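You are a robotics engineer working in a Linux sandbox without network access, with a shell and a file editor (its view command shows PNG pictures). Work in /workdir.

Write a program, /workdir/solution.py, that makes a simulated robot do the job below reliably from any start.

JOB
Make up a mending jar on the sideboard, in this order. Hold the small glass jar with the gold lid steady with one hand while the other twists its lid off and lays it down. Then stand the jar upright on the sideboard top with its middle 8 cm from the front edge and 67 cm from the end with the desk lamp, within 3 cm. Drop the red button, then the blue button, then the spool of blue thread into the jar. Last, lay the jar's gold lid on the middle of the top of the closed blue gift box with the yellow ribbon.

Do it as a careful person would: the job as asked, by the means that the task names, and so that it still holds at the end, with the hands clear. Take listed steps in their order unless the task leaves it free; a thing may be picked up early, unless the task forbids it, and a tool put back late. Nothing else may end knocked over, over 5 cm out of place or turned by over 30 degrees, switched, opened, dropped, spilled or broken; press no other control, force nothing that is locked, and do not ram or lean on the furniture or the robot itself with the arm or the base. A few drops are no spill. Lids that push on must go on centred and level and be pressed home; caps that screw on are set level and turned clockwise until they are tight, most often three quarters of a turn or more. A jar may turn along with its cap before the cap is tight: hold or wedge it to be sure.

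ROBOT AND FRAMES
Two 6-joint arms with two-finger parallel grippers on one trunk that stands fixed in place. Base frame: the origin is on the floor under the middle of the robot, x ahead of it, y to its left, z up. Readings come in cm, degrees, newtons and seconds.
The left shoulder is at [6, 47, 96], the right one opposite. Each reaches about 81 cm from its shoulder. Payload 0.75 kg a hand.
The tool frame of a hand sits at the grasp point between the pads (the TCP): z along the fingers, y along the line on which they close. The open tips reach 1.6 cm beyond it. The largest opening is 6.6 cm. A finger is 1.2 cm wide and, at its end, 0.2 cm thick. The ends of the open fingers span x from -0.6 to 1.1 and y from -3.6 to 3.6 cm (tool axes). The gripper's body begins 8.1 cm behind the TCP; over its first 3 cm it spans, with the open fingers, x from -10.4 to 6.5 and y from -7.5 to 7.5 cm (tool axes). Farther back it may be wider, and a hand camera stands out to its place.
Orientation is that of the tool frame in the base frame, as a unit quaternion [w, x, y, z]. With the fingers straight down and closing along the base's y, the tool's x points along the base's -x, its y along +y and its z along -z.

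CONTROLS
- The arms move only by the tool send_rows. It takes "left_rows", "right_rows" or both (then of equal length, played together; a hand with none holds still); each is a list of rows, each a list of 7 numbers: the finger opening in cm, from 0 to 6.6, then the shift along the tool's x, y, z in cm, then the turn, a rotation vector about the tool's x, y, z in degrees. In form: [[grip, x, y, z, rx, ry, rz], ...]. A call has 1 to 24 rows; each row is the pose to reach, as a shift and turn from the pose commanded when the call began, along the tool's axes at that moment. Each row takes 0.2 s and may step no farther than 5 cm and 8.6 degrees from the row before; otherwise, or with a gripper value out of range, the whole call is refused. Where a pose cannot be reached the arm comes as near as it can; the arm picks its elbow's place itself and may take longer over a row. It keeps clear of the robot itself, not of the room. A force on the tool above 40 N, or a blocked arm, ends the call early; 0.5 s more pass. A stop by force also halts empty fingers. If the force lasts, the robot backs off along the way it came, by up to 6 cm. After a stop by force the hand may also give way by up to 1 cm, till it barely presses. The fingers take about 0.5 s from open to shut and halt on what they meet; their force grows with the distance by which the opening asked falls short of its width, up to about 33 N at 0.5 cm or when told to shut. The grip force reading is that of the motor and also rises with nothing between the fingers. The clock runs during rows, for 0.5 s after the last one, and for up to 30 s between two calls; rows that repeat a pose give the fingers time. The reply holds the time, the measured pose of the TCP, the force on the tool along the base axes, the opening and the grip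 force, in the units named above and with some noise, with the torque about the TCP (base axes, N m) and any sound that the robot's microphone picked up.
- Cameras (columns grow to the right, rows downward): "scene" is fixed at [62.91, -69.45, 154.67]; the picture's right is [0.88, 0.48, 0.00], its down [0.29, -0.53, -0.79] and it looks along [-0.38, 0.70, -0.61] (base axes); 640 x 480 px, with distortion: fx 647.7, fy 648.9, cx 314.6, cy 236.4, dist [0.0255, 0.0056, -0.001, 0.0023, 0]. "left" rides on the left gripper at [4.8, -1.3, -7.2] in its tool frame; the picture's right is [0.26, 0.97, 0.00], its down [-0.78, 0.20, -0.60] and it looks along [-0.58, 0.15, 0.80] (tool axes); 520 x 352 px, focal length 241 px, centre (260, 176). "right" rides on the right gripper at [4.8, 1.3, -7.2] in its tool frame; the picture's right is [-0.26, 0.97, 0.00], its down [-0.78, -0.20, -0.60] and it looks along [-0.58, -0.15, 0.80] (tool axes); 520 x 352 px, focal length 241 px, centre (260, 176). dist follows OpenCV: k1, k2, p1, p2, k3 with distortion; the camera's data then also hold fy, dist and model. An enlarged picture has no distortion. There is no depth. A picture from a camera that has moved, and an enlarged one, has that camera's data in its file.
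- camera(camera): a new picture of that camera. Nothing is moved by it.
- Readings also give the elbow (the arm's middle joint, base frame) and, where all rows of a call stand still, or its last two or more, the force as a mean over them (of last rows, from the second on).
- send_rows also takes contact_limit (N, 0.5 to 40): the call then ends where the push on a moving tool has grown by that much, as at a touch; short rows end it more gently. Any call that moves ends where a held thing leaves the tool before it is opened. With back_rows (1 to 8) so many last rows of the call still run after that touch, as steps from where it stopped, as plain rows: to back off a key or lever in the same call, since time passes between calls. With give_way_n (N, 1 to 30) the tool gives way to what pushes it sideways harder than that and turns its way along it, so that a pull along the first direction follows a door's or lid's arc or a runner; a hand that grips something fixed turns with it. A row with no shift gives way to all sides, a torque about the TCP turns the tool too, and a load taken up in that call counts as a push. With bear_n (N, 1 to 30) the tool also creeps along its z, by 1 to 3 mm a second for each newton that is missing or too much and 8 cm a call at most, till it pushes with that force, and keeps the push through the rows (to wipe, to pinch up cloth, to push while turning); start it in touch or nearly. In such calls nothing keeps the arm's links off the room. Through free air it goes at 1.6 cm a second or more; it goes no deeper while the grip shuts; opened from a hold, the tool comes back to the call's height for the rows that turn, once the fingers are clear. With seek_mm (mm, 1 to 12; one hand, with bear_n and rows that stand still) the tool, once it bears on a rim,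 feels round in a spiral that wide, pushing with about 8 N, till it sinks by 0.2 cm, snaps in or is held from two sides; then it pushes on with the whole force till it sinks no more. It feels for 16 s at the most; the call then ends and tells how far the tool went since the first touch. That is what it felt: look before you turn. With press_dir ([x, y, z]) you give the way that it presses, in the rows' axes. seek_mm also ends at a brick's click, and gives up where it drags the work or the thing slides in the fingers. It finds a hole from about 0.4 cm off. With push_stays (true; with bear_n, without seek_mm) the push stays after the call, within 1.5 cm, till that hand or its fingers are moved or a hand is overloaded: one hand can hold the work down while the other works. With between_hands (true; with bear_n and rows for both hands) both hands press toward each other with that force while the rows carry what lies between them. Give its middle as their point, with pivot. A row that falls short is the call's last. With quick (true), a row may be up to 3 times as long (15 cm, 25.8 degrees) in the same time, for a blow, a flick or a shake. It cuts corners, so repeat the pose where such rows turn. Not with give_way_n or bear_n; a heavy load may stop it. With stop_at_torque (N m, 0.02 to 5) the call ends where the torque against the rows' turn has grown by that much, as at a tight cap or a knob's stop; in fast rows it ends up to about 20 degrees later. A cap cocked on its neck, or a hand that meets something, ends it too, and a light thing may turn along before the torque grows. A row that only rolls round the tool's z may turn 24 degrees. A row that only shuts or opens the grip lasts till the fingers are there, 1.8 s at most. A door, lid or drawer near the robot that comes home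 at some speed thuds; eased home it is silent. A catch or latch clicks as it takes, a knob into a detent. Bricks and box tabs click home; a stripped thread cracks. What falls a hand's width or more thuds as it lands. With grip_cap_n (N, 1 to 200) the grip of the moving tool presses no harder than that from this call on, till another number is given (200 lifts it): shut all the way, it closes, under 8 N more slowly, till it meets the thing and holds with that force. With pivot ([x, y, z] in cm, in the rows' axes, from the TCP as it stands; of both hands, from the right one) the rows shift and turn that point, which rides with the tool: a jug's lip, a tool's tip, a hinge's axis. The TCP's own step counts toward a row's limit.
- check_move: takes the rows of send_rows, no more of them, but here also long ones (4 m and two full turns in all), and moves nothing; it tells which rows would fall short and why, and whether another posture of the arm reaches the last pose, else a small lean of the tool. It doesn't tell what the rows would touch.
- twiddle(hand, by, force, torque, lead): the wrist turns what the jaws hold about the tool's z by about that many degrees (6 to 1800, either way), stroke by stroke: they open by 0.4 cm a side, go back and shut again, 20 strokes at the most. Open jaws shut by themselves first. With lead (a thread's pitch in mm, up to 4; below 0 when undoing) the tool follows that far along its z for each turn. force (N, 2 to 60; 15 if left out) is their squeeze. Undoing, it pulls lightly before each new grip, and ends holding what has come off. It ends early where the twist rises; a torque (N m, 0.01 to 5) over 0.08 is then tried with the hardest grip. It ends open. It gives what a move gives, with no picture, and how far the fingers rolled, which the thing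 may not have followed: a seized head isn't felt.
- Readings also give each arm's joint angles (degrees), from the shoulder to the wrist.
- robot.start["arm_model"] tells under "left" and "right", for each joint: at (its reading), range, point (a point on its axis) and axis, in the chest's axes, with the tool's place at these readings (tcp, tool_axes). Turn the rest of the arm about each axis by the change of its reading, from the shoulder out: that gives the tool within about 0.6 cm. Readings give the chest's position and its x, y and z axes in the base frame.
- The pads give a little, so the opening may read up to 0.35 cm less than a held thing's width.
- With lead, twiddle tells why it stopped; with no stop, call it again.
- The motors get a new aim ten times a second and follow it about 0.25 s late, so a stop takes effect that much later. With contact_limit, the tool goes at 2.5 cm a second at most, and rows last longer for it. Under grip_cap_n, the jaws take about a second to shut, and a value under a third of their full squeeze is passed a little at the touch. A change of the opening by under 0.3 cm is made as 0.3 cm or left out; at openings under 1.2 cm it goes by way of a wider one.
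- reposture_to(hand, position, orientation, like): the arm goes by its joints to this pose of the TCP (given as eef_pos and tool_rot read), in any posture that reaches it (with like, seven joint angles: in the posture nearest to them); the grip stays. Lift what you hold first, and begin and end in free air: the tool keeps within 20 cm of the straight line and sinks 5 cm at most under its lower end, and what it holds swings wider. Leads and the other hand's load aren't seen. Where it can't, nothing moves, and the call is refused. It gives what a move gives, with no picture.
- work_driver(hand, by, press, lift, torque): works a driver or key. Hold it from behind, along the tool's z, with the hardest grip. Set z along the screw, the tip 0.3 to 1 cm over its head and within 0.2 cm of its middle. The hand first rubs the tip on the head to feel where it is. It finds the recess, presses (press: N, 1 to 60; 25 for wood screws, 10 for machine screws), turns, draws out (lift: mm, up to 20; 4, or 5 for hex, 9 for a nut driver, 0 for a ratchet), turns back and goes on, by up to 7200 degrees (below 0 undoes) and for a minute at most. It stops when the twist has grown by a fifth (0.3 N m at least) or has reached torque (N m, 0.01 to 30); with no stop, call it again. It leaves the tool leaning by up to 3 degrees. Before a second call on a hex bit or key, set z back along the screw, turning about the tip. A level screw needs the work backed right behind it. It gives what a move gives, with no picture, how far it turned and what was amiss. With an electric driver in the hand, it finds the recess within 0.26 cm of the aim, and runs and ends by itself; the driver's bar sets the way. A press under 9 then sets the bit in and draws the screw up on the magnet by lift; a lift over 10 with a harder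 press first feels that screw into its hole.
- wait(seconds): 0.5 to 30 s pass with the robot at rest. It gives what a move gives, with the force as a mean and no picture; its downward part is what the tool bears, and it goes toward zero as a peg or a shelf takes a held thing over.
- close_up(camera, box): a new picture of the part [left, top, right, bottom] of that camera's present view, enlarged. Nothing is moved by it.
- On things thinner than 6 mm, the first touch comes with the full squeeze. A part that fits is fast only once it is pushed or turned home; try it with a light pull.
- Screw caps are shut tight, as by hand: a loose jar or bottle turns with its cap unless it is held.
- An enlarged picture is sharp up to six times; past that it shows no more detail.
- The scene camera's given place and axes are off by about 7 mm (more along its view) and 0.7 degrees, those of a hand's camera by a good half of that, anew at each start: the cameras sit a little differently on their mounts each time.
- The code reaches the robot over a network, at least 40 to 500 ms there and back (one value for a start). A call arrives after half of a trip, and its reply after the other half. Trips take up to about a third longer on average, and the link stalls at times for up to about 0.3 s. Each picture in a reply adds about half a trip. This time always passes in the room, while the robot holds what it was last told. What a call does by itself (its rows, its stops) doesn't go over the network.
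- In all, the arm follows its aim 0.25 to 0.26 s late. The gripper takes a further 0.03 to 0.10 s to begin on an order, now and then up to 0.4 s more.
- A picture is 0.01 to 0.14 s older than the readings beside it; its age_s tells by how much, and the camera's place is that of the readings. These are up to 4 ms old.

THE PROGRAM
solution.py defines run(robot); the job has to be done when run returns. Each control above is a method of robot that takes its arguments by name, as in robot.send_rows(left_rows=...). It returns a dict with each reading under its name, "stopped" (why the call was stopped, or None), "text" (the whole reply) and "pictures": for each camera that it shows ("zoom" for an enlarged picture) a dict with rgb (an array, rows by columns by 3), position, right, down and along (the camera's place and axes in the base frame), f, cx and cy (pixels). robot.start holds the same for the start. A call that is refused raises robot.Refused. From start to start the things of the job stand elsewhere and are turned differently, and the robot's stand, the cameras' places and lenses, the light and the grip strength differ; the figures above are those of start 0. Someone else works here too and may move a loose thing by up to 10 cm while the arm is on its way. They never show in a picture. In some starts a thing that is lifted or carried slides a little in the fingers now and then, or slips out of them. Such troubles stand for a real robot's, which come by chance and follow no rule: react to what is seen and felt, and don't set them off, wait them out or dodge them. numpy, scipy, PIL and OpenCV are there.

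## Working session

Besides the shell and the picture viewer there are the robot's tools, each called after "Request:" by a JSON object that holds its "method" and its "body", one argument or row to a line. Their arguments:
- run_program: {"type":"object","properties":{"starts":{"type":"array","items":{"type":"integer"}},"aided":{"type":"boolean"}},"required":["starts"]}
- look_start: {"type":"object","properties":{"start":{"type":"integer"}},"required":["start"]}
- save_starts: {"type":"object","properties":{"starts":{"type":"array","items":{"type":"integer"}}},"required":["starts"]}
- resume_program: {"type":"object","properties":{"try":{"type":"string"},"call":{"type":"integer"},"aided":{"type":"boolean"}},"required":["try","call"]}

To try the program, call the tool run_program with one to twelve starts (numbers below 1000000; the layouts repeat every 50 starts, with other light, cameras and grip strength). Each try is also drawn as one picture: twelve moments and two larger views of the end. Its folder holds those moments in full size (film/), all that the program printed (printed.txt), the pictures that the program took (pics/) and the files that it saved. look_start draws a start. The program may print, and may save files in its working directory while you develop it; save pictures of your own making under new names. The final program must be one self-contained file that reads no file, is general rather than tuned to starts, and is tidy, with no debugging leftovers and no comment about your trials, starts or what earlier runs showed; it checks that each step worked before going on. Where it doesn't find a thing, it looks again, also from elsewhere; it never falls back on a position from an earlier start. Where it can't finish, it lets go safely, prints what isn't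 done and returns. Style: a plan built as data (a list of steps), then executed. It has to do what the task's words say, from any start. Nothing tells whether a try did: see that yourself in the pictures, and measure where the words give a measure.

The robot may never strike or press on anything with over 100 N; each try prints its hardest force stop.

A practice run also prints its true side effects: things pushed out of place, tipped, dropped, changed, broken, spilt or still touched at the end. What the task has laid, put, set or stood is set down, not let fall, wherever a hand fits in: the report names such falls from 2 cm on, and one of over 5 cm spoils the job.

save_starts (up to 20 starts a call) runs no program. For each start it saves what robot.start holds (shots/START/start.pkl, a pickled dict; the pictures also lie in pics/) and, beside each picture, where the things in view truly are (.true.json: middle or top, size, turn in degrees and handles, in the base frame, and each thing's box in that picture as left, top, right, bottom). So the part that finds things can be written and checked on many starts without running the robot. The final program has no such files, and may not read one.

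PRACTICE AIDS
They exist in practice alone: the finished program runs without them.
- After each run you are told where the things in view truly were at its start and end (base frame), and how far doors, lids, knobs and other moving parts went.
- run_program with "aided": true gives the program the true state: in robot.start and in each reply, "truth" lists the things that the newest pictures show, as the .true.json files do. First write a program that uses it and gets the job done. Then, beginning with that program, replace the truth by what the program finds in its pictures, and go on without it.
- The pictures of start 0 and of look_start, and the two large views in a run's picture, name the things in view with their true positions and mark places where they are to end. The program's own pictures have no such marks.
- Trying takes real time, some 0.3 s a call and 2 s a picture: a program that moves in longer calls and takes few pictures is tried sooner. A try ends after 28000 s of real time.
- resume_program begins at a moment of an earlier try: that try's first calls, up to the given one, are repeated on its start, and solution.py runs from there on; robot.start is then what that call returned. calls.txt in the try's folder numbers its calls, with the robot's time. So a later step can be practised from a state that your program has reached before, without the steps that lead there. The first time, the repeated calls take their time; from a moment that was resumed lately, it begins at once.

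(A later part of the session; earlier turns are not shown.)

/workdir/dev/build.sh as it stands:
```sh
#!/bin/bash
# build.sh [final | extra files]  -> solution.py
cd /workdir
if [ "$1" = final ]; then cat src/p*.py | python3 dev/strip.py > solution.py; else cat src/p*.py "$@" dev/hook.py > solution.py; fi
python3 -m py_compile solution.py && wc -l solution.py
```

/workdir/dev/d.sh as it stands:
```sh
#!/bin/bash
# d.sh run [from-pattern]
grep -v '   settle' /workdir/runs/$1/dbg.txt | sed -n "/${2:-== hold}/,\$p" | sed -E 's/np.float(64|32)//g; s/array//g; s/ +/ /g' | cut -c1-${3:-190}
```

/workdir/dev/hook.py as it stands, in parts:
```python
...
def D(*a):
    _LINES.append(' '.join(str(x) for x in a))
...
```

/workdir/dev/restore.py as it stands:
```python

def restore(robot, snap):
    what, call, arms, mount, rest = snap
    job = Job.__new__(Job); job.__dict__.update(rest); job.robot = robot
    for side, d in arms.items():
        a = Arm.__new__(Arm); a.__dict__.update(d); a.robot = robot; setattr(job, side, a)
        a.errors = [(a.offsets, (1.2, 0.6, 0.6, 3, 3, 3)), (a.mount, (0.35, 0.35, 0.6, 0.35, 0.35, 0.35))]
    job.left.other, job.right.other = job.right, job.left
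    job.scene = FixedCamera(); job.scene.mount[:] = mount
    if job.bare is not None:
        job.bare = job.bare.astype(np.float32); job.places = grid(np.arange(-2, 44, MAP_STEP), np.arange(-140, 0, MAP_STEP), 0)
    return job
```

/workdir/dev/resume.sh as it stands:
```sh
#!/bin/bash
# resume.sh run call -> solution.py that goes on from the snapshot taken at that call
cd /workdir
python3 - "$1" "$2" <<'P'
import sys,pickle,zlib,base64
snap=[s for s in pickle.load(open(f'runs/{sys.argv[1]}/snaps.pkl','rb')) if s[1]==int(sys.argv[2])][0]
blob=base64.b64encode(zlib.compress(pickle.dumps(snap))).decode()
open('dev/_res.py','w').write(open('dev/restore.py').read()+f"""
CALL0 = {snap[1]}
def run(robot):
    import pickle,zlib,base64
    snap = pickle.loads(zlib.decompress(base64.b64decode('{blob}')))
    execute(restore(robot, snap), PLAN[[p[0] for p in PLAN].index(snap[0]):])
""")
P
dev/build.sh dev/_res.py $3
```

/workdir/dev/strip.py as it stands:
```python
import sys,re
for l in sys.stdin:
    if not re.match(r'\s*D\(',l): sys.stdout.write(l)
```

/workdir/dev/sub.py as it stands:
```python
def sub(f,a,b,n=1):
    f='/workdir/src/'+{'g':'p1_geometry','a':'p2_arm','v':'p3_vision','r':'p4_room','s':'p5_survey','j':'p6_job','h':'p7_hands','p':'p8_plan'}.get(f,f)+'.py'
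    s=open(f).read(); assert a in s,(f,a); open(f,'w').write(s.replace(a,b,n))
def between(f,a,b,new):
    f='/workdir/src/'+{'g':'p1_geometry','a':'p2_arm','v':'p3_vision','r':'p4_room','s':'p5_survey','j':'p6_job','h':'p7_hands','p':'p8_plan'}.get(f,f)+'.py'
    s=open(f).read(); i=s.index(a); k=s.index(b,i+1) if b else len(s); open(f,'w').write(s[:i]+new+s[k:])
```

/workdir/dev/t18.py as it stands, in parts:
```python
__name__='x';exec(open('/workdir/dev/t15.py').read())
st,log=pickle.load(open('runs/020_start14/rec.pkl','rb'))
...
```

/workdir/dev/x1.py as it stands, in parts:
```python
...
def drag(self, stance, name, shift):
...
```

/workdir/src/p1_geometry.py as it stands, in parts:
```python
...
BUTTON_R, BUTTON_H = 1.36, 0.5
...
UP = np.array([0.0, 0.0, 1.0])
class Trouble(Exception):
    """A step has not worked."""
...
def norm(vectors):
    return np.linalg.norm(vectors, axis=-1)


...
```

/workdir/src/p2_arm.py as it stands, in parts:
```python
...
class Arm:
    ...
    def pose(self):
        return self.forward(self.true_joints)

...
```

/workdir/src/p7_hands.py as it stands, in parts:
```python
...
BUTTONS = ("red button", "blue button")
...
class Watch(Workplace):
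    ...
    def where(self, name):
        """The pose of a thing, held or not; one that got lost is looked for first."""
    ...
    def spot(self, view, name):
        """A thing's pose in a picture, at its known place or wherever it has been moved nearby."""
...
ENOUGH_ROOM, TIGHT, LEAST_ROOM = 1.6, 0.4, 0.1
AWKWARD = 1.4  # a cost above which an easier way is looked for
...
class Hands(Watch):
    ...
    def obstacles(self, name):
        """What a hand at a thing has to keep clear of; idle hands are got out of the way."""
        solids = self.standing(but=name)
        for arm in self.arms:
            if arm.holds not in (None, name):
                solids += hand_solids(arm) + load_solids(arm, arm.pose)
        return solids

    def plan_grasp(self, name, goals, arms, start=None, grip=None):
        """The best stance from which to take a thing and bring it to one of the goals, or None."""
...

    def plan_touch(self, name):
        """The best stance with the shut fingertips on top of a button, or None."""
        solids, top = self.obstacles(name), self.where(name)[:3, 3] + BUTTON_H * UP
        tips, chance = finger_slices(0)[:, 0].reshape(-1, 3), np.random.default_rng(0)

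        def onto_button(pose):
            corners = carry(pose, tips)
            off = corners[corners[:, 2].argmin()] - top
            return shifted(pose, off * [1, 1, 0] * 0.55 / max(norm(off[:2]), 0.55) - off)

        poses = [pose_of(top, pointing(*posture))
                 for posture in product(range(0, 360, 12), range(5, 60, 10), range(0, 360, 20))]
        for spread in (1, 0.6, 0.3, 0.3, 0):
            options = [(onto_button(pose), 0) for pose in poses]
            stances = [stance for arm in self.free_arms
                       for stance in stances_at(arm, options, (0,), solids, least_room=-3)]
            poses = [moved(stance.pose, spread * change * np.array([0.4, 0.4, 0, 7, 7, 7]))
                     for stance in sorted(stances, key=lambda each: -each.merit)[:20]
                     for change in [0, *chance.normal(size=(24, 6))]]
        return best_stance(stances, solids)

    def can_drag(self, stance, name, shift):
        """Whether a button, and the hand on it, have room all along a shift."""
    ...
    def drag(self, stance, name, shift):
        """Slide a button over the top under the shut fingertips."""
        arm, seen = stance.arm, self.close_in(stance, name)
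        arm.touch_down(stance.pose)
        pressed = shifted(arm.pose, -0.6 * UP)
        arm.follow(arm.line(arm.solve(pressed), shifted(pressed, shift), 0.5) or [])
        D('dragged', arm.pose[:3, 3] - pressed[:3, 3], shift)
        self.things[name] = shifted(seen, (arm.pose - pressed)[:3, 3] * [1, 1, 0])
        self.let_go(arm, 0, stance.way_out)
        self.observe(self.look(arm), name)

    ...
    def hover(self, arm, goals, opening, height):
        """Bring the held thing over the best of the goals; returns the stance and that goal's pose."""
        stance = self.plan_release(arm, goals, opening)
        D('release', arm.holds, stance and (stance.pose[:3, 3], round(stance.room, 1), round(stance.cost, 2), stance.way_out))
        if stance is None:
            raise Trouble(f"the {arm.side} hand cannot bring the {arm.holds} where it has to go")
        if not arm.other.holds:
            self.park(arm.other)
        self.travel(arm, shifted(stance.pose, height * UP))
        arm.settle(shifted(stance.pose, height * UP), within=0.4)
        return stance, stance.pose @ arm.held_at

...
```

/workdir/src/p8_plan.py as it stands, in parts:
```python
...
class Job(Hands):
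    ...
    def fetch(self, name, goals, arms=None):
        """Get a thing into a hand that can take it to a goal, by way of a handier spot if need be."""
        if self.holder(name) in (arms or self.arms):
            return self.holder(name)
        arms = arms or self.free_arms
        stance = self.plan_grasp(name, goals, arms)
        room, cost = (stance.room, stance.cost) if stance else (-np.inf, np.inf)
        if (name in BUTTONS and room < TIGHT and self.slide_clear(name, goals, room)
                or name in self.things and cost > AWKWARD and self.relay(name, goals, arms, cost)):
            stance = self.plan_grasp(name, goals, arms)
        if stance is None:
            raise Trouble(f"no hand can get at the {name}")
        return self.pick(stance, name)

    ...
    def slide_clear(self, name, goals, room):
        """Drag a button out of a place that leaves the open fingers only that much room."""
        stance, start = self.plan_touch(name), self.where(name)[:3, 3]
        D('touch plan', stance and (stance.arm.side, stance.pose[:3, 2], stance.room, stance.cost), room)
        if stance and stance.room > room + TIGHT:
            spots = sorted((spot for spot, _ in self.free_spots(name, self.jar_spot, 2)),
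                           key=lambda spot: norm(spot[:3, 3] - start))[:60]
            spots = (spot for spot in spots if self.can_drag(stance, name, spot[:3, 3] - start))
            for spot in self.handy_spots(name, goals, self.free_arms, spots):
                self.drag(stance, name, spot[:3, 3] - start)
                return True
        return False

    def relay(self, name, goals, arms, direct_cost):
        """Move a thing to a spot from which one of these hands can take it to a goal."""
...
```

View /tmp/m.png

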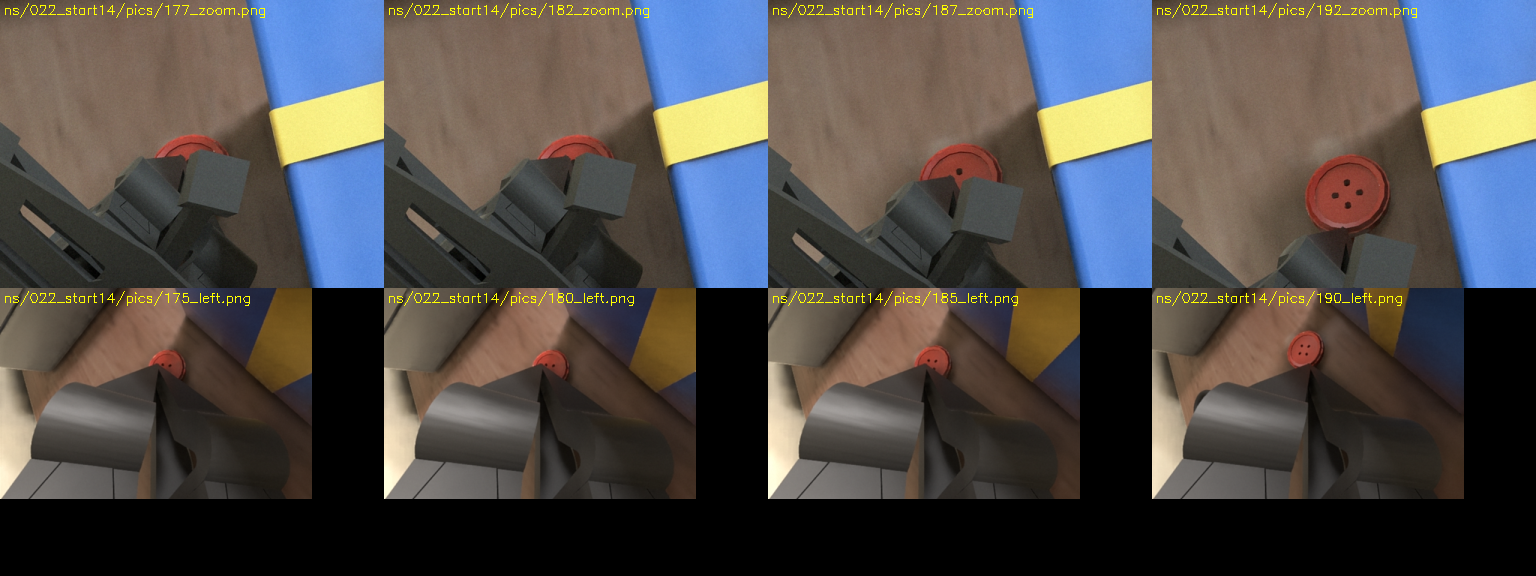

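```bash
cd /workdir; cat > /tmp/e.py <<'E'
import sys; sys.path.insert(0,'/workdir/dev')
from sub import *
sub('h','''    def plan_touch(self, name):
        """The best stance with the shut fingertips on top of a button, or None."""
        solids, top = self.obstacles(name), self.where(name)[:3, 3] + BUTTON_H * UP
''','''    def plan_touch(self, name, off_middle=0):
        """The best stance with the shut fingertips on top of a button, or None."""
        solids, top = self.obstacles(name), self.where(name)[:3, 3] + BUTTON_H * UP + off_middle
''')
sub('h','0.55 / max(norm(off[:2]), 0.55)','0.3 / max(norm(off[:2]), 0.3)')
between('p','''        stance = self.plan_grasp(name, goals, arms)
        room, cost''','''        if stance is None:
            raise Trouble(f"no hand''','''        for _ in range(6):
            stance = self.plan_grasp(name, goals, arms)
            room, cost = (stance.room, stance.cost) if stance else (-np.inf, np.inf)
            if not (name in BUTTONS and room < TIGHT and self.slide_clear(name, goals, room)
                    or name in self.things and cost > AWKWARD and self.relay(name, goals, arms, cost)):
                break
        else:
            stance = self.plan_grasp(name, goals, arms)
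''')
sub('p','''                self.drag(stance, name, spot[:3, 3] - start)
''','''                shift = spot[:3, 3] - start
                behind = self.plan_touch(name, -0.6 * shift / norm(shift))  # the tips may slip
                self.drag(behind if behind and self.can_drag(behind, name, shift) else stance, name, shift)
''')
sub('h',"D('dragged', arm.pose[:3, 3] - pressed[:3, 3], shift)","D('dragged', arm.pose[:3, 3] - pressed[:3, 3], shift, stance.room, stance.pose[2, :3])")
E
python3 /tmp/e.py; dev/resume.sh 021_start14 123
```

```text
1880 solution.py
```

Request:
{"method": "resume_program", "body": {
  "try": "021_start14",
  "call": 123,
  "aided": true
}}

```text
start 14: the program ran to its end; ended at 640 s after 243 calls; force stops 0; side effects: none; picture: runs/023_start14/film.png
truly, at the start (base frame, cm): small honey jar middle [45.0, 13.0, 95.5], turned -90.0 degrees; sideboard top top [49.8, -4.0, 80.0], turned -90.0 degrees; coat button middle [55.0, 8.8, 80.2], turned -142.0 degrees; jar small top [45.0, 13.0, 92.7], turned -90.0 degrees; coat button middle [31.7, -14.2, 80.2], turned 97.0 degrees; thread spool middle [36.0, -8.1, 82.1], turned 66.0 degrees; small honey jar lid middle [45.0, 13.0, 98.2], turned -90.0 degrees; gift box lid middle [45.0, 13.0, 89.7], turned -90.0 degrees; fifty pence till key middle [41.0, -46.4, 93.4], slid to -0.0 (shut 0.0, open 0.4); one pound fifty till key middle [41.0, -52.0, 93.4], slid to -0.0 (shut 0.0, open 0.4); twenty pence till key middle [41.0, -40.8, 93.4], slid to -0.0 (shut 0.0, open 0.4); clear till key middle [41.0, -57.6, 93.4], slid to -0.0 (shut 0.0, open 0.4); cash till key middle [41.0, -63.2, 93.4], slid to -0.0 (shut 0.0, open 0.4); shop till middle [48.0,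 -52.0, 90.2], turned -90.0 degrees; till drawer middle [42.6, -52.0, 83.2], slid to 0.0 (shut 0.0, open 15.0); gift box middle [45.0, 13.0, 84.8], turned -90.0 degrees
truly, at the end (base frame, cm): small honey jar middle [36.9, -1.3, 83.2], turned -100.0 degrees; sideboard top top [49.8, -4.0, 80.0], turned -90.0 degrees; coat button middle [36.8, -2.1, 80.6], turned -131.0 degrees; jar small top [36.9, -1.3, 80.4], turned -100.0 degrees; coat button middle [37.3, -0.5, 81.1], turned 109.0 degrees; thread spool middle [36.7, -1.4, 83.5], turned 63.0 degrees; small honey jar lid middle [45.1, 12.7, 92.9], turned 128.0 degrees; gift box lid middle [45.0, 13.0, 89.7], turned -90.0 degrees; twenty pence till key middle [41.0, -40.8, 93.4], slid to -0.0 (shut 0.0, open 0.4); fifty pence till key middle [41.0, -46.4, 93.4], slid to -0.0 (shut 0.0, open 0.4); one pound fifty till key middle [41.0, -52.0, 93.4], slid to -0.0 (shut 0.0, open 0.4); coin middle [34.0, -28.0, 80.1], turned -90.0 degrees; coin middle [36.0, -24.0, 80.1], turned -90.0 degrees; coin middle [34.0, -20.0, 80.1], turned -90.0 degrees; clear till key middle [41.0, -57.6, 93.4], slid to -0.0 (shut 0.0, open 0.4); coin middle [36.0, -16.0, 80.1], turned -90.0 degrees
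truly, parts that move: fifty pence till key slides from 0 (shut) to 4 (open) mm: -0 at the start, -0 to -0 on the way, -0 at the end; one pound fifty till key slides from 0 (shut) to 4 (open) mm: -0 at the start, -0 to -0 on the way, -0 at the end; twenty pence till key slides from 0 (shut) to 4 (open) mm: -0 at the start, -0 to -0 on the way, -0 at the end; clear till key slides from 0 (shut) to 4 (open) mm: -0 at the start, -0 to -0 on the way, -0 at the end; cash till key slides from 0 (shut) to 4 (open) mm: -0 at the start, -0 to -0 on the way, -0 at the end; till drawer slides from 0 (shut) to 150 (open) mm: 0 at the start, 0 to 0 on the way, 0 at the end; cash box key turns from 0 (shut) to 90 (open) degrees: 0 at the start, 0 to 0 on the way, 0 at the end; cash box lid turns from 0 (shut) to 105 (open) degrees: -0 at the start, -0 to -0 on the way, -0 at the end
drop the red button into the jar: the red button is not where it was
```

```bash
cd /workdir; dev/d.sh 023_start14 'touch plan' 140 | grep -A1 -E '^(dragged|TROUBLE|pick red)' | grep -v '^--' | head -24
```

```text
dragged [ 1.12 10.27 0.04] [ 0.93 10.61 0. ] 0.3176050398367911 [ 0.5 -0.62 -0.61]
spot red button [55.39 9.31 80. ] [-1.05 -9.63 0. ] 0.94 [([55.0, 9.1], 80.0, 0), ([31.7, -14.2], 80.0, 0)]
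TROUBLE the red button is not where it was 33
== drop the red button into the jar 156
dragged [0.28 9.26 0.08] [ 0.84 10.23 0. ] 0.613336357817313 [ 0.51 -0.6 -0.62]
spot red button [55.6 13.69 80. ] [-0.12 -4.39 0. ] 0.89 [([55.2, 13.8], 80.0, 0), ([31.7, -14.2], 80.0, 0)]
dragged [0.61 4.87 0.61] [0.67 5.4 0. ] 1.5414930180192814 [ 0.57 -0.37 -0.73]
spot red button [56.3 19.43 80. ] [0.05 0.98 0. ] 0.73 [([55.9, 19.6], 80.0, 0), ([31.7, -14.2], 80.0, 0)]
pick red button ('left', ([56.56, 19.99, 81.53]), (20.0), 4.4, (1.6), (1.05), ([0.14, 0.31, 0.94]))
travel left [57.57 22.16 88.11] 1 0.0 0.1 [19. 53. 41. 20. 88. 83.]
```

```bash
cd /workdir; python3 - <<'E'
import glob,re,numpy as np
for d in sorted(glob.glob('runs/0[12][0-9]_start*')):
    if d<'runs/017': continue
    out=[]
    for l in open(d+'/dbg.txt'):
        m=re.match(r'grasp (.*?) \[(.*?)\] ([\d.]+) ([\d.]+)',l)
        if m:
            v=np.array(m[2].split(),float)
            if np.linalg.norm(v)>0.45 or float(m[3])>5 or float(m[4])<.35: out.append(f'{m[1]} {v.round(1)} {m[3]} s{m[4]}')
    if out: print(d[5:],'; '.join(out))
E
grep -l -i 'left the tool' runs/*/dbg.txt runs/*/printed.txt; grep -h -i 'left the tool' runs/*/dbg.txt | head -3
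```

```text
018_start0 closed jar [-0.1  0.  -0.5] 0.9 s0.53
019_start3 lid [0.1 0.  0.5] 0.5 s0.78
019_start7 lid [-0.3 -0.   0.4] 0.3 s0.75
019_start8 jar [-0.2  0.  -0.7] 2.0 s0.65
019_start9 spool [-0.7  0.2  1. ] 0.8 s0.42
020_start13 red button [-0.1  0.   0.5] 0.0 s0.7
020_start22 spool [ 0.1 -0.1 -0.3] 9.5 s0.43
020_start27 jar [-0.5 -0.1  0.8] 2.4 s0.53; spool [-0.1 -0.   0. ] 5.7 s0.38
021_start65 spool [-0.   0.1 -0.4] 8.4 s0.52
021_start66 jar [ 0.4  0.  -0.3] 2.3 s0.67
023_start14 red button [-0.4  0.3  0.7] 0.0 s0.35
runs/009_start0/dbg.txt
runs/010_start0/dbg.txt
STOP 69 send_rows stopped in row 6 (left hand): the held thing left the tool; the commanded pose is now the measured one
STOP 3 send_rows stopped in row 5 (left hand): the held thing left the tool; the commanded pose is now the measured one
116.5 [48.71, 9.23, 99.03] 0.0 25.1 [([33.4, 10.4, 82.7], 115)] stopped in row 5 (left hand): the held thing left the tool; the commanded pose is now the measured one
```

```bash
cd /workdir && ls && wc -l src/* && cat dev/build.sh
```

```text
__pycache__
dev
pics
runs
shots
solution.py
src
start0
  169 src/p1_geometry.py
  233 src/p2_arm.py
  312 src/p3_vision.py
  100 src/p4_room.py
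  124 src/p5_survey.py
  189 src/p6_job.py
  406 src/p7_hands.py
  281 src/p8_plan.py
 1814 total
#!/bin/bash
# build.sh [final | extra files]  -> solution.py
cd /workdir
if [ "$1" = final ]; then cat src/p*.py | python3 dev/strip.py > solution.py; else cat src/p*.py "$@" dev/hook.py > solution.py; fi
python3 -m py_compile solution.py && wc -l solution.py
```

```bash
cd /workdir && cat src/p1*.py src/p2*.py
```

```text
"""Make up a mending jar on the sideboard.

The robot first surveys the sideboard and, from the same pictures, works out how far its joint
readings and cameras are off. It then executes PLAN step by step. Every grasp is aimed with the
hand's own camera, and every step is checked before the next one begins.

Lengths are in cm and angles in degrees. A pose is a 4 x 4 matrix in the base frame.
"""
from contextlib import suppress
from dataclasses import dataclass, replace
from functools import cached_property
from itertools import chain, islice, product, takewhile

import cv2
import numpy as np
from scipy.optimize import least_squares
from scipy.spatial.transform import Rotation

# Sizes of the furniture and of the things of the job.
TOP_Z, TOP_DEPTH = 80.0, 42.0
BUTTON_R, BUTTON_H = 1.36, 0.5
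SPOOL_R, SPOOL_H = 1.37, 4.3
LID_R, LID_H = 2.57, 1.6
JAR_R, JAR_H, CLOSED_JAR_H = 2.8, 6.4, 6.7
COLLAR_R, COLLAR_Z = 2.55, 4.6  # the gold ring round the jar's neck
GIFT_HALF, GIFT_H, BOW_H = 6.95, 9.9, 12.3
CASH_H = 8.2

# The gripper, in tool axes: where its fingers end, and the middle and half width of their ends.
OPEN = 6.6
TIP_Z, TIP_X, TIP_HALF = 1.55, 0.3, 0.52

UP = np.array([0.0, 0.0, 1.0])


class Trouble(Exception):
    """A step has not worked."""


class Slip(Trouble):
    """A held thing has left the fingers at a place."""

    def __init__(self, name, place):
        super().__init__(f"the {name} slipped out of the fingers")
        self.name, self.place = name, place


# ---------------------------------------------------------------- geometry

def turn(vector):
    """The rotation matrix of a rotation vector."""
    return cv2.Rodrigues(np.radians(np.asarray(vector, float)))[0]


def turn_of(matrix):
    """The rotation vector of a rotation matrix."""
    return Rotation.from_matrix(matrix[:3, :3]).as_rotvec(degrees=True)


def about_y(angle):
    return turn([0, angle, 0])


def about_z(angle):
    return turn([0, 0, angle])


def pose_of(position=(0, 0, 0), axes=np.eye(3)):
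    pose = np.eye(4)
    pose[:3, :3], pose[:3, 3] = axes, position
    return pose


def inverse(pose):
    return pose_of(-pose[:3, :3].T @ pose[:3, 3], pose[:3, :3].T)


def carry(pose, points):
    """Points given in a pose's frame, in the outer frame."""
    return np.asarray(points, float) @ pose[:3, :3].T + pose[:3, 3]


def shifted(pose, shift):
    return pose_of(pose[:3, 3] + shift, pose[:3, :3])


def backed(pose, distance):
    """A tool pose drawn back along its fingers."""
    return shifted(pose, -distance * pose[:3, 2])


def gap(one, other):
    """The distance and the angle between two poses."""
    cosine = (np.trace(one[:3, :3].T @ other[:3, :3]) - 1) / 2
    return norm(one[:3, 3] - other[:3, 3]), np.degrees(np.arccos(np.clip(cosine, -1, 1)))


def pointing(heading, lean, roll=0):
    """Tool axes with the fingers leaning from straight down toward a heading."""
    return about_z(heading) @ about_y(180 - lean) @ about_z(roll)


def norm(vectors):
    return np.linalg.norm(vectors, axis=-1)


def ramp(values, middle, width):
    """A soft step from 0 to 1."""
    return np.clip((values - middle) / width + 0.5, 0, 1)


def ring(radius, z, count=36):
    angles = np.arange(count) * 2 * np.pi / count
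    return np.c_[radius * np.cos(angles), radius * np.sin(angles), np.full(count, float(z))]


def disc(radius, low, high, bevel=0.06):
    """The corners of a cylinder with bevelled edges."""
    return np.concatenate([ring(radius - bevel, low), ring(radius, low + bevel),
                           ring(radius, high - bevel), ring(radius - bevel, high)])


def block(low, high, bevel=0.0):
    """The corners of a box with bevelled edges."""
    corners = np.array([[(low, high)[i >> k & 1][k] for k in range(3)] for i in range(8)], float)
    inward = bevel * np.sign(corners.mean(0) - corners)
    return np.concatenate([corners + inward * (1 - axis) for axis in np.eye(3)])


def grid(xs, ys, z):
    x, y = np.meshgrid(xs, ys, indexing="ij")
    return np.stack([x, y, np.full_like(x, z, dtype=float)], -1)


def nudge(six):
    """The pose of a small shift and turn."""
    return pose_of(six[:3], turn(six[3:]))


def moved(pose, six, frame=None):
    """A pose shifted and turned in place along the base axes, or else within a frame."""
    if frame is not None:
        return frame @ nudge(six) @ inverse(frame) @ pose
    return pose_of(pose[:3, 3] + six[:3], turn(six[3:]) @ pose[:3, :3])


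def spun(pose, angle):
    """A pose turned about its own z."""
    return pose @ pose_of(axes=about_z(angle))


def adjust(unknowns, misfits, tolerance):
    """Change arrays in place so that the misfits are least; those far over `tolerance` count little.

    `unknowns` pairs each array with how far its values are likely to be from zero.
    """
    spreads = np.concatenate([np.broadcast_to(spread, len(array)) for array, spread in unknowns])
    values = np.concatenate([array for array, _ in unknowns])
    ends = np.cumsum([len(array) for array, _ in unknowns])[:-1]
    free = spreads > 0

    def weighed(x):
        values[free] = (x - 10) * spreads[free]
        for (array, _), part in zip(unknowns, np.split(values, ends)):
            array[:] = part
        off = misfits() / tolerance
        return np.r_[tolerance * np.sign(off) * np.sqrt(np.log1p(off**2)), x - 10]

    weighed(least_squares(weighed, values[free] / spreads[free] + 10, ftol=1e-3, max_nfev=15).x)

# ---------------------------------------------------------------- the arms


def finger(opening, side, margin=0.0):
    """The corners of one finger, in tool axes."""
    sections = [(1.53 + margin, -0.14, 0.81, -0.02, 0.29), (-2.5, -1.53, 1.69, 0.36, 1.88),
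                (-4.8, -2.4, 2.3, 0.55, 2.75), (-7.6, -2.0, 2.0, 0.55, 2.6)]
    return np.array([(x, side * (opening / 2 + y), z) for z, left, right, inner, outer in sections
                     for x in (left - margin, right + margin) for y in (inner - margin, outer + margin)])


class Arm:
    """One arm: its kinematics, the errors of its readings, and its motions.

    Poses given to and by an arm are true ones, that is, corrected for `offsets`.
    """

    JOINTS = [0, 1, 3, 4, 5, 6]
    STICTION = np.array([0.1, 0.95, 0.35, 0.08, 0.17, 0.08])  # how far each joint trails its aim

    def __init__(self, robot, side):
        self.robot, self.side = robot, side
        self.other = None  # the other arm
        model = robot.start["arm_model"][side]
        chest = np.array(robot.start["chest position"])
        points = np.array(model["point"]) + chest
        tool = pose_of(model["tcp"] + chest, np.array(model["tool_axes"]).T)
        self.shoulder, elbow, wrist = points[1], points[3], points[5]
        self.links = norm(np.diff([self.shoulder, elbow, wrist, tool[:3, 3]], axis=0))
        self.sign = np.sign(model["axis"][0][2])
        self.limits = np.array(model["range"])[self.JOINTS].T
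        self.limits[0, 4] = 8  # a straight wrist cannot be steered, so it always bends one way
        self.crook = np.degrees(np.arcsin(6.0 / self.links[0]))  # the upper arm is cranked
        self.tool_to_camera = inverse(tool) @ camera_pose(robot.start["pictures"][side])
        self.offsets = np.zeros(6)  # true joint angles less their readings
        self.mount = np.zeros(6)  # shift and turn of the camera from its stated place
        self.errors = [(self.offsets, (1.2, 0.6, 0.6, 3, 3, 3)),
                       (self.mount, (0.35, 0.35, 0.6, 0.35, 0.35, 0.35))]  # and their usual sizes
        self.grip = OPEN
        self.holds, self.held_at = None, np.eye(4)  # the name of a held thing, its pose in tool axes
        self.held_width = 0.0
        self.read(robot.start)
        self.aim, self.trail = self.joints.copy(), np.zeros(6)

    def forward(self, joints):
        waist, shoulder, elbow, roll, bend, twist = joints
        base = about_z(self.sign * waist)
        forearm = base @ about_y(shoulder + elbow)
        axes = forearm @ about_z(self.sign * roll) @ about_y(bend) @ about_z(self.sign * twist)
        along = np.array([(base @ about_y(shoulder + self.crook))[:, 2], forearm[:, 2], axes[:, 2]])
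        return pose_of(self.shoulder + self.links @ along, axes)

    def stretch(self, poses):
        """How far the wrist is from the shoulder at these tool poses."""
        return norm(poses[..., :3, 3] - self.links[2] * poses[..., :3, 2] - self.shoulder)

    def solve(self, pose):
        """The joint angles for a pose, or None if it is too far or too near."""
        upper, fore, hand = self.links
        wrist = pose[:3, 3] - hand * pose[:3, 2] - self.shoulder
        span = norm(wrist)
        if not 12 < span < upper + fore:
            return None
        waist = np.degrees(np.arctan2(wrist[1], wrist[0]))
        slope = np.degrees(np.arccos(wrist[2] / span))
        first = slope - np.degrees(np.arccos((upper**2 + span**2 - fore**2) / (2 * upper * span)))
        second = slope + np.degrees(np.arccos((fore**2 + span**2 - upper**2) / (2 * fore * span)))
        rest = (about_z(waist) @ about_y(second)).T @ pose[:3, :3]
        bend = np.degrees(np.arccos(np.clip(rest[2, 2], -1, 1)))
        roll = np.degrees(np.arctan2(rest[1, 2], rest[0, 2]))
        twist = np.degrees(np.arctan2(rest[2, 1], -rest[2, 0]))
        return np.array([self.sign * waist, first - self.crook, second - first + self.crook,
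                         self.sign * roll, bend, self.sign * twist])

    def posture(self, pose, spare=(4, 3, 4, 8, 8, 8)):
        """The joint angles for a pose, or None unless each is within its limits with that to spare."""
        joints = self.solve(pose)
        if joints is None or np.any((joints < self.limits[0] + spare) | (joints > self.limits[1] - spare)):
            return None
        return joints

    def strain(self, pose, near=None):
        """How awkward a pose is for the arm, and how far for its wrist from the joint angles `near`."""
        stretch = self.stretch(pose)
        joints = self.posture(pose) if stretch < 58.8 else None
        if joints is None:
            return np.inf
        roll, bend, twist = np.abs(joints[3:])
        swing = 0 if near is None else np.abs(joints - near)[3:].sum()
        return 0.1 * max(stretch - 54, 0) + 0.002 * (roll + twist + swing) + 0.02 * max(30 - bend, 0)

    def covers(self, place):
        """Whether a place on the top is near enough to work at."""
        return norm(place - self.shoulder) < 72

    def drawn_in(self, pose, stretch=56.0):
        """A pose brought toward the shoulder, at its height, till it is in easy reach."""
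        while self.stretch(pose) > stretch:
            pose = shifted(pose, 0.01 * (self.shoulder - pose[:3, 3]) * [1, 1, 0])
        return pose

    def heading_to(self, point):
        return np.degrees(np.arctan2(*(point - self.shoulder)[1::-1]))

    def read(self, reply):
        side = self.side
        axes = Rotation.from_quat(reply[side + "_tool_rot"], scalar_first=True).as_matrix()
        coarse = np.array(reply[side + "_joint angles"])[self.JOINTS]
        fine = self.solve(pose_of(reply[side + "_eef_pos"], axes))
        self.joints = fine if fine is not None and np.abs(fine - coarse).max() < 0.6 else coarse
        self.width = reply[side + "_width"]

    @property
    def true_joints(self):
        return self.joints + self.offsets

    @property
    def pose(self):
        return self.forward(self.true_joints)

    @property
    def camera(self):
        """The pose of the hand's camera, in tool axes."""
        return self.tool_to_camera @ nudge(self.mount)

    def follow(self, path, **options):
        """Go through these true joint angles, one a row, leading each joint by what it trails.

        Returns whether the arm went all the way without a stop.
        """
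        at = self.true_joints
        sag = self.aim - at - self.trail * self.STICTION
        aims, last = [], self.aim
        for joints in path:
            self.trail = np.clip(self.trail + (joints - at) / 0.05, -1, 1)
            aim, at = joints + sag + self.trail * self.STICTION, joints
            distance, angle = gap(self.forward(last), self.forward(aim))
            parts = int(max(distance / 4.5, angle / 8.0)) + 1
            aims += [last + (aim - last) * k / parts for k in range(1, parts + 1)]
            last = aim
        return all(self.send(aims[k:k + 24], **options) for k in range(0, len(aims), 24))

    def send(self, aims, **options):
        origin = inverse(self.forward(self.aim))
        steps = [origin @ self.forward(aim) for aim in aims]
        rows = [[float(v) for v in (self.grip, *step[:3, 3], *turn_of(step))] for step in steps]
        reply = self.robot.send_rows(**{self.side + "_rows": rows}, **options)
        self.read(reply)
        self.other.read(reply)
        self.aim = aims[-1]
        astray = "out of reach" in reply["text"] or gap(self.forward(self.aim), self.forward(self.joints))[0] > 5
        if astray or "commanded pose is now" in reply["text"]:
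            self.aim, self.trail = self.joints.copy(), np.zeros(6)
        self.check_load("left the tool" in (reply["stopped"] or ""))
        return not (astray or reply["stopped"])

    def check_load(self, gone=False):
        if self.holds and (gone or self.width < self.held_width - 1):
            name, self.holds = self.holds, None
            raise Slip(name, (self.pose @ self.held_at)[:3, 3])

    def line(self, start, target, step):
        """The joint angles along a straight way from joint angles `start` to a pose, or None."""
        origin = self.forward(start)
        distance, angle = gap(origin, target)
        swing = turn_of(inverse(origin) @ target)
        count = int(max(distance / step, angle / (2.5 * step))) + 1
        path = [start]
        for share in np.arange(1, count + 1) / count:
            position = origin[:3, 3] + share * (target - origin)[:3, 3]
            joints = self.posture(pose_of(position, origin[:3, :3] @ turn(share * swing)), 1)
            if joints is None or np.abs(joints - path[-1]).max() > 30:
                return None
            path.append(joints)
        return path[1:]

    def arc(self, start, end, step=3.0):
        """The joint angles along an even turn of all joints, eased in and out."""
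        samples = [self.forward(start + share * (end - start)) for share in np.linspace(0, 1, 9)]
        distance, angle = np.sum([gap(*pair) for pair in zip(samples, samples[1:])], axis=0)
        count = int(1.35 * max(distance / step, angle / (2.2 * step))) + 2
        shares = np.arange(1, count + 1) / count
        shares = 0.4 * shares + 0.6 * (1 - np.cos(np.pi * shares)) / 2
        return [start + share * (end - start) for share in shares]

    def move(self, target, step=1.5):
        """Go straight to a pose, `step` cm a row."""
        path = self.line(self.true_joints, target, step)
        if path is None:
            raise Trouble(f"the {self.side} hand cannot reach where it has to go")
        return self.follow(path)

    def settle(self, target, step=1.5, within=0.12):
        """Go straight to a pose and take out what friction and sag leave."""
        for attempt in range(6):
            distance, angle = gap(self.pose, target)
            if distance < within and angle < 1:
                break
            keep_axes = attempt > 0 and angle < 1
            self.move(pose_of(target[:3, 3], self.pose[:3, :3]) if keep_axes else target, step)
            D('   settle', attempt, self.pose[:3, 3] - target[:3, 3], gap(self.pose, target)[1].round(1))
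        return gap(self.pose, target)[0] < 4 * within

    def touch_down(self, target):
        """Lower the hand onto a pose, on till it feels what lies under it, and ease the push."""
        self.settle(shifted(target, 0.5 * UP), 0.7)
        for depth in (0.35, 0.75, 1.15):
            below = shifted(target, -depth * UP)
            self.move(below, 0.3)
            D('   touch', depth, self.pose[:3, 3] - target[:3, 3])
            if self.pose[2, 3] > below[2, 3] + 0.25:
                self.send([self.aim + 0.7 * (self.true_joints - self.solve(below))])
                return

    def roll(self, angle, rise):
        """Turn the hand about its fingers, drawing it back by `rise` meanwhile."""
        start, shares = self.pose, np.linspace(0, 1, int(abs(angle) / 7) + 2)[1:]
        path = [self.posture(spun(backed(start, share * rise), share * angle), 1) for share in shares]
        return self.follow(list(takewhile(lambda joints: joints is not None, path)))

    def set_grip(self, opening, **options):
        """Open or shut the fingers where the hand is; returns the opening that they reach."""
        self.grip = float(np.clip(opening, 0, OPEN))
        self.send([self.aim] * 2, **options)
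        return self.width

    def rest(self, seconds=0.5):
        reply = self.robot.wait(seconds=seconds)
        self.read(reply)
        self.other.read(reply)
        self.check_load()
```

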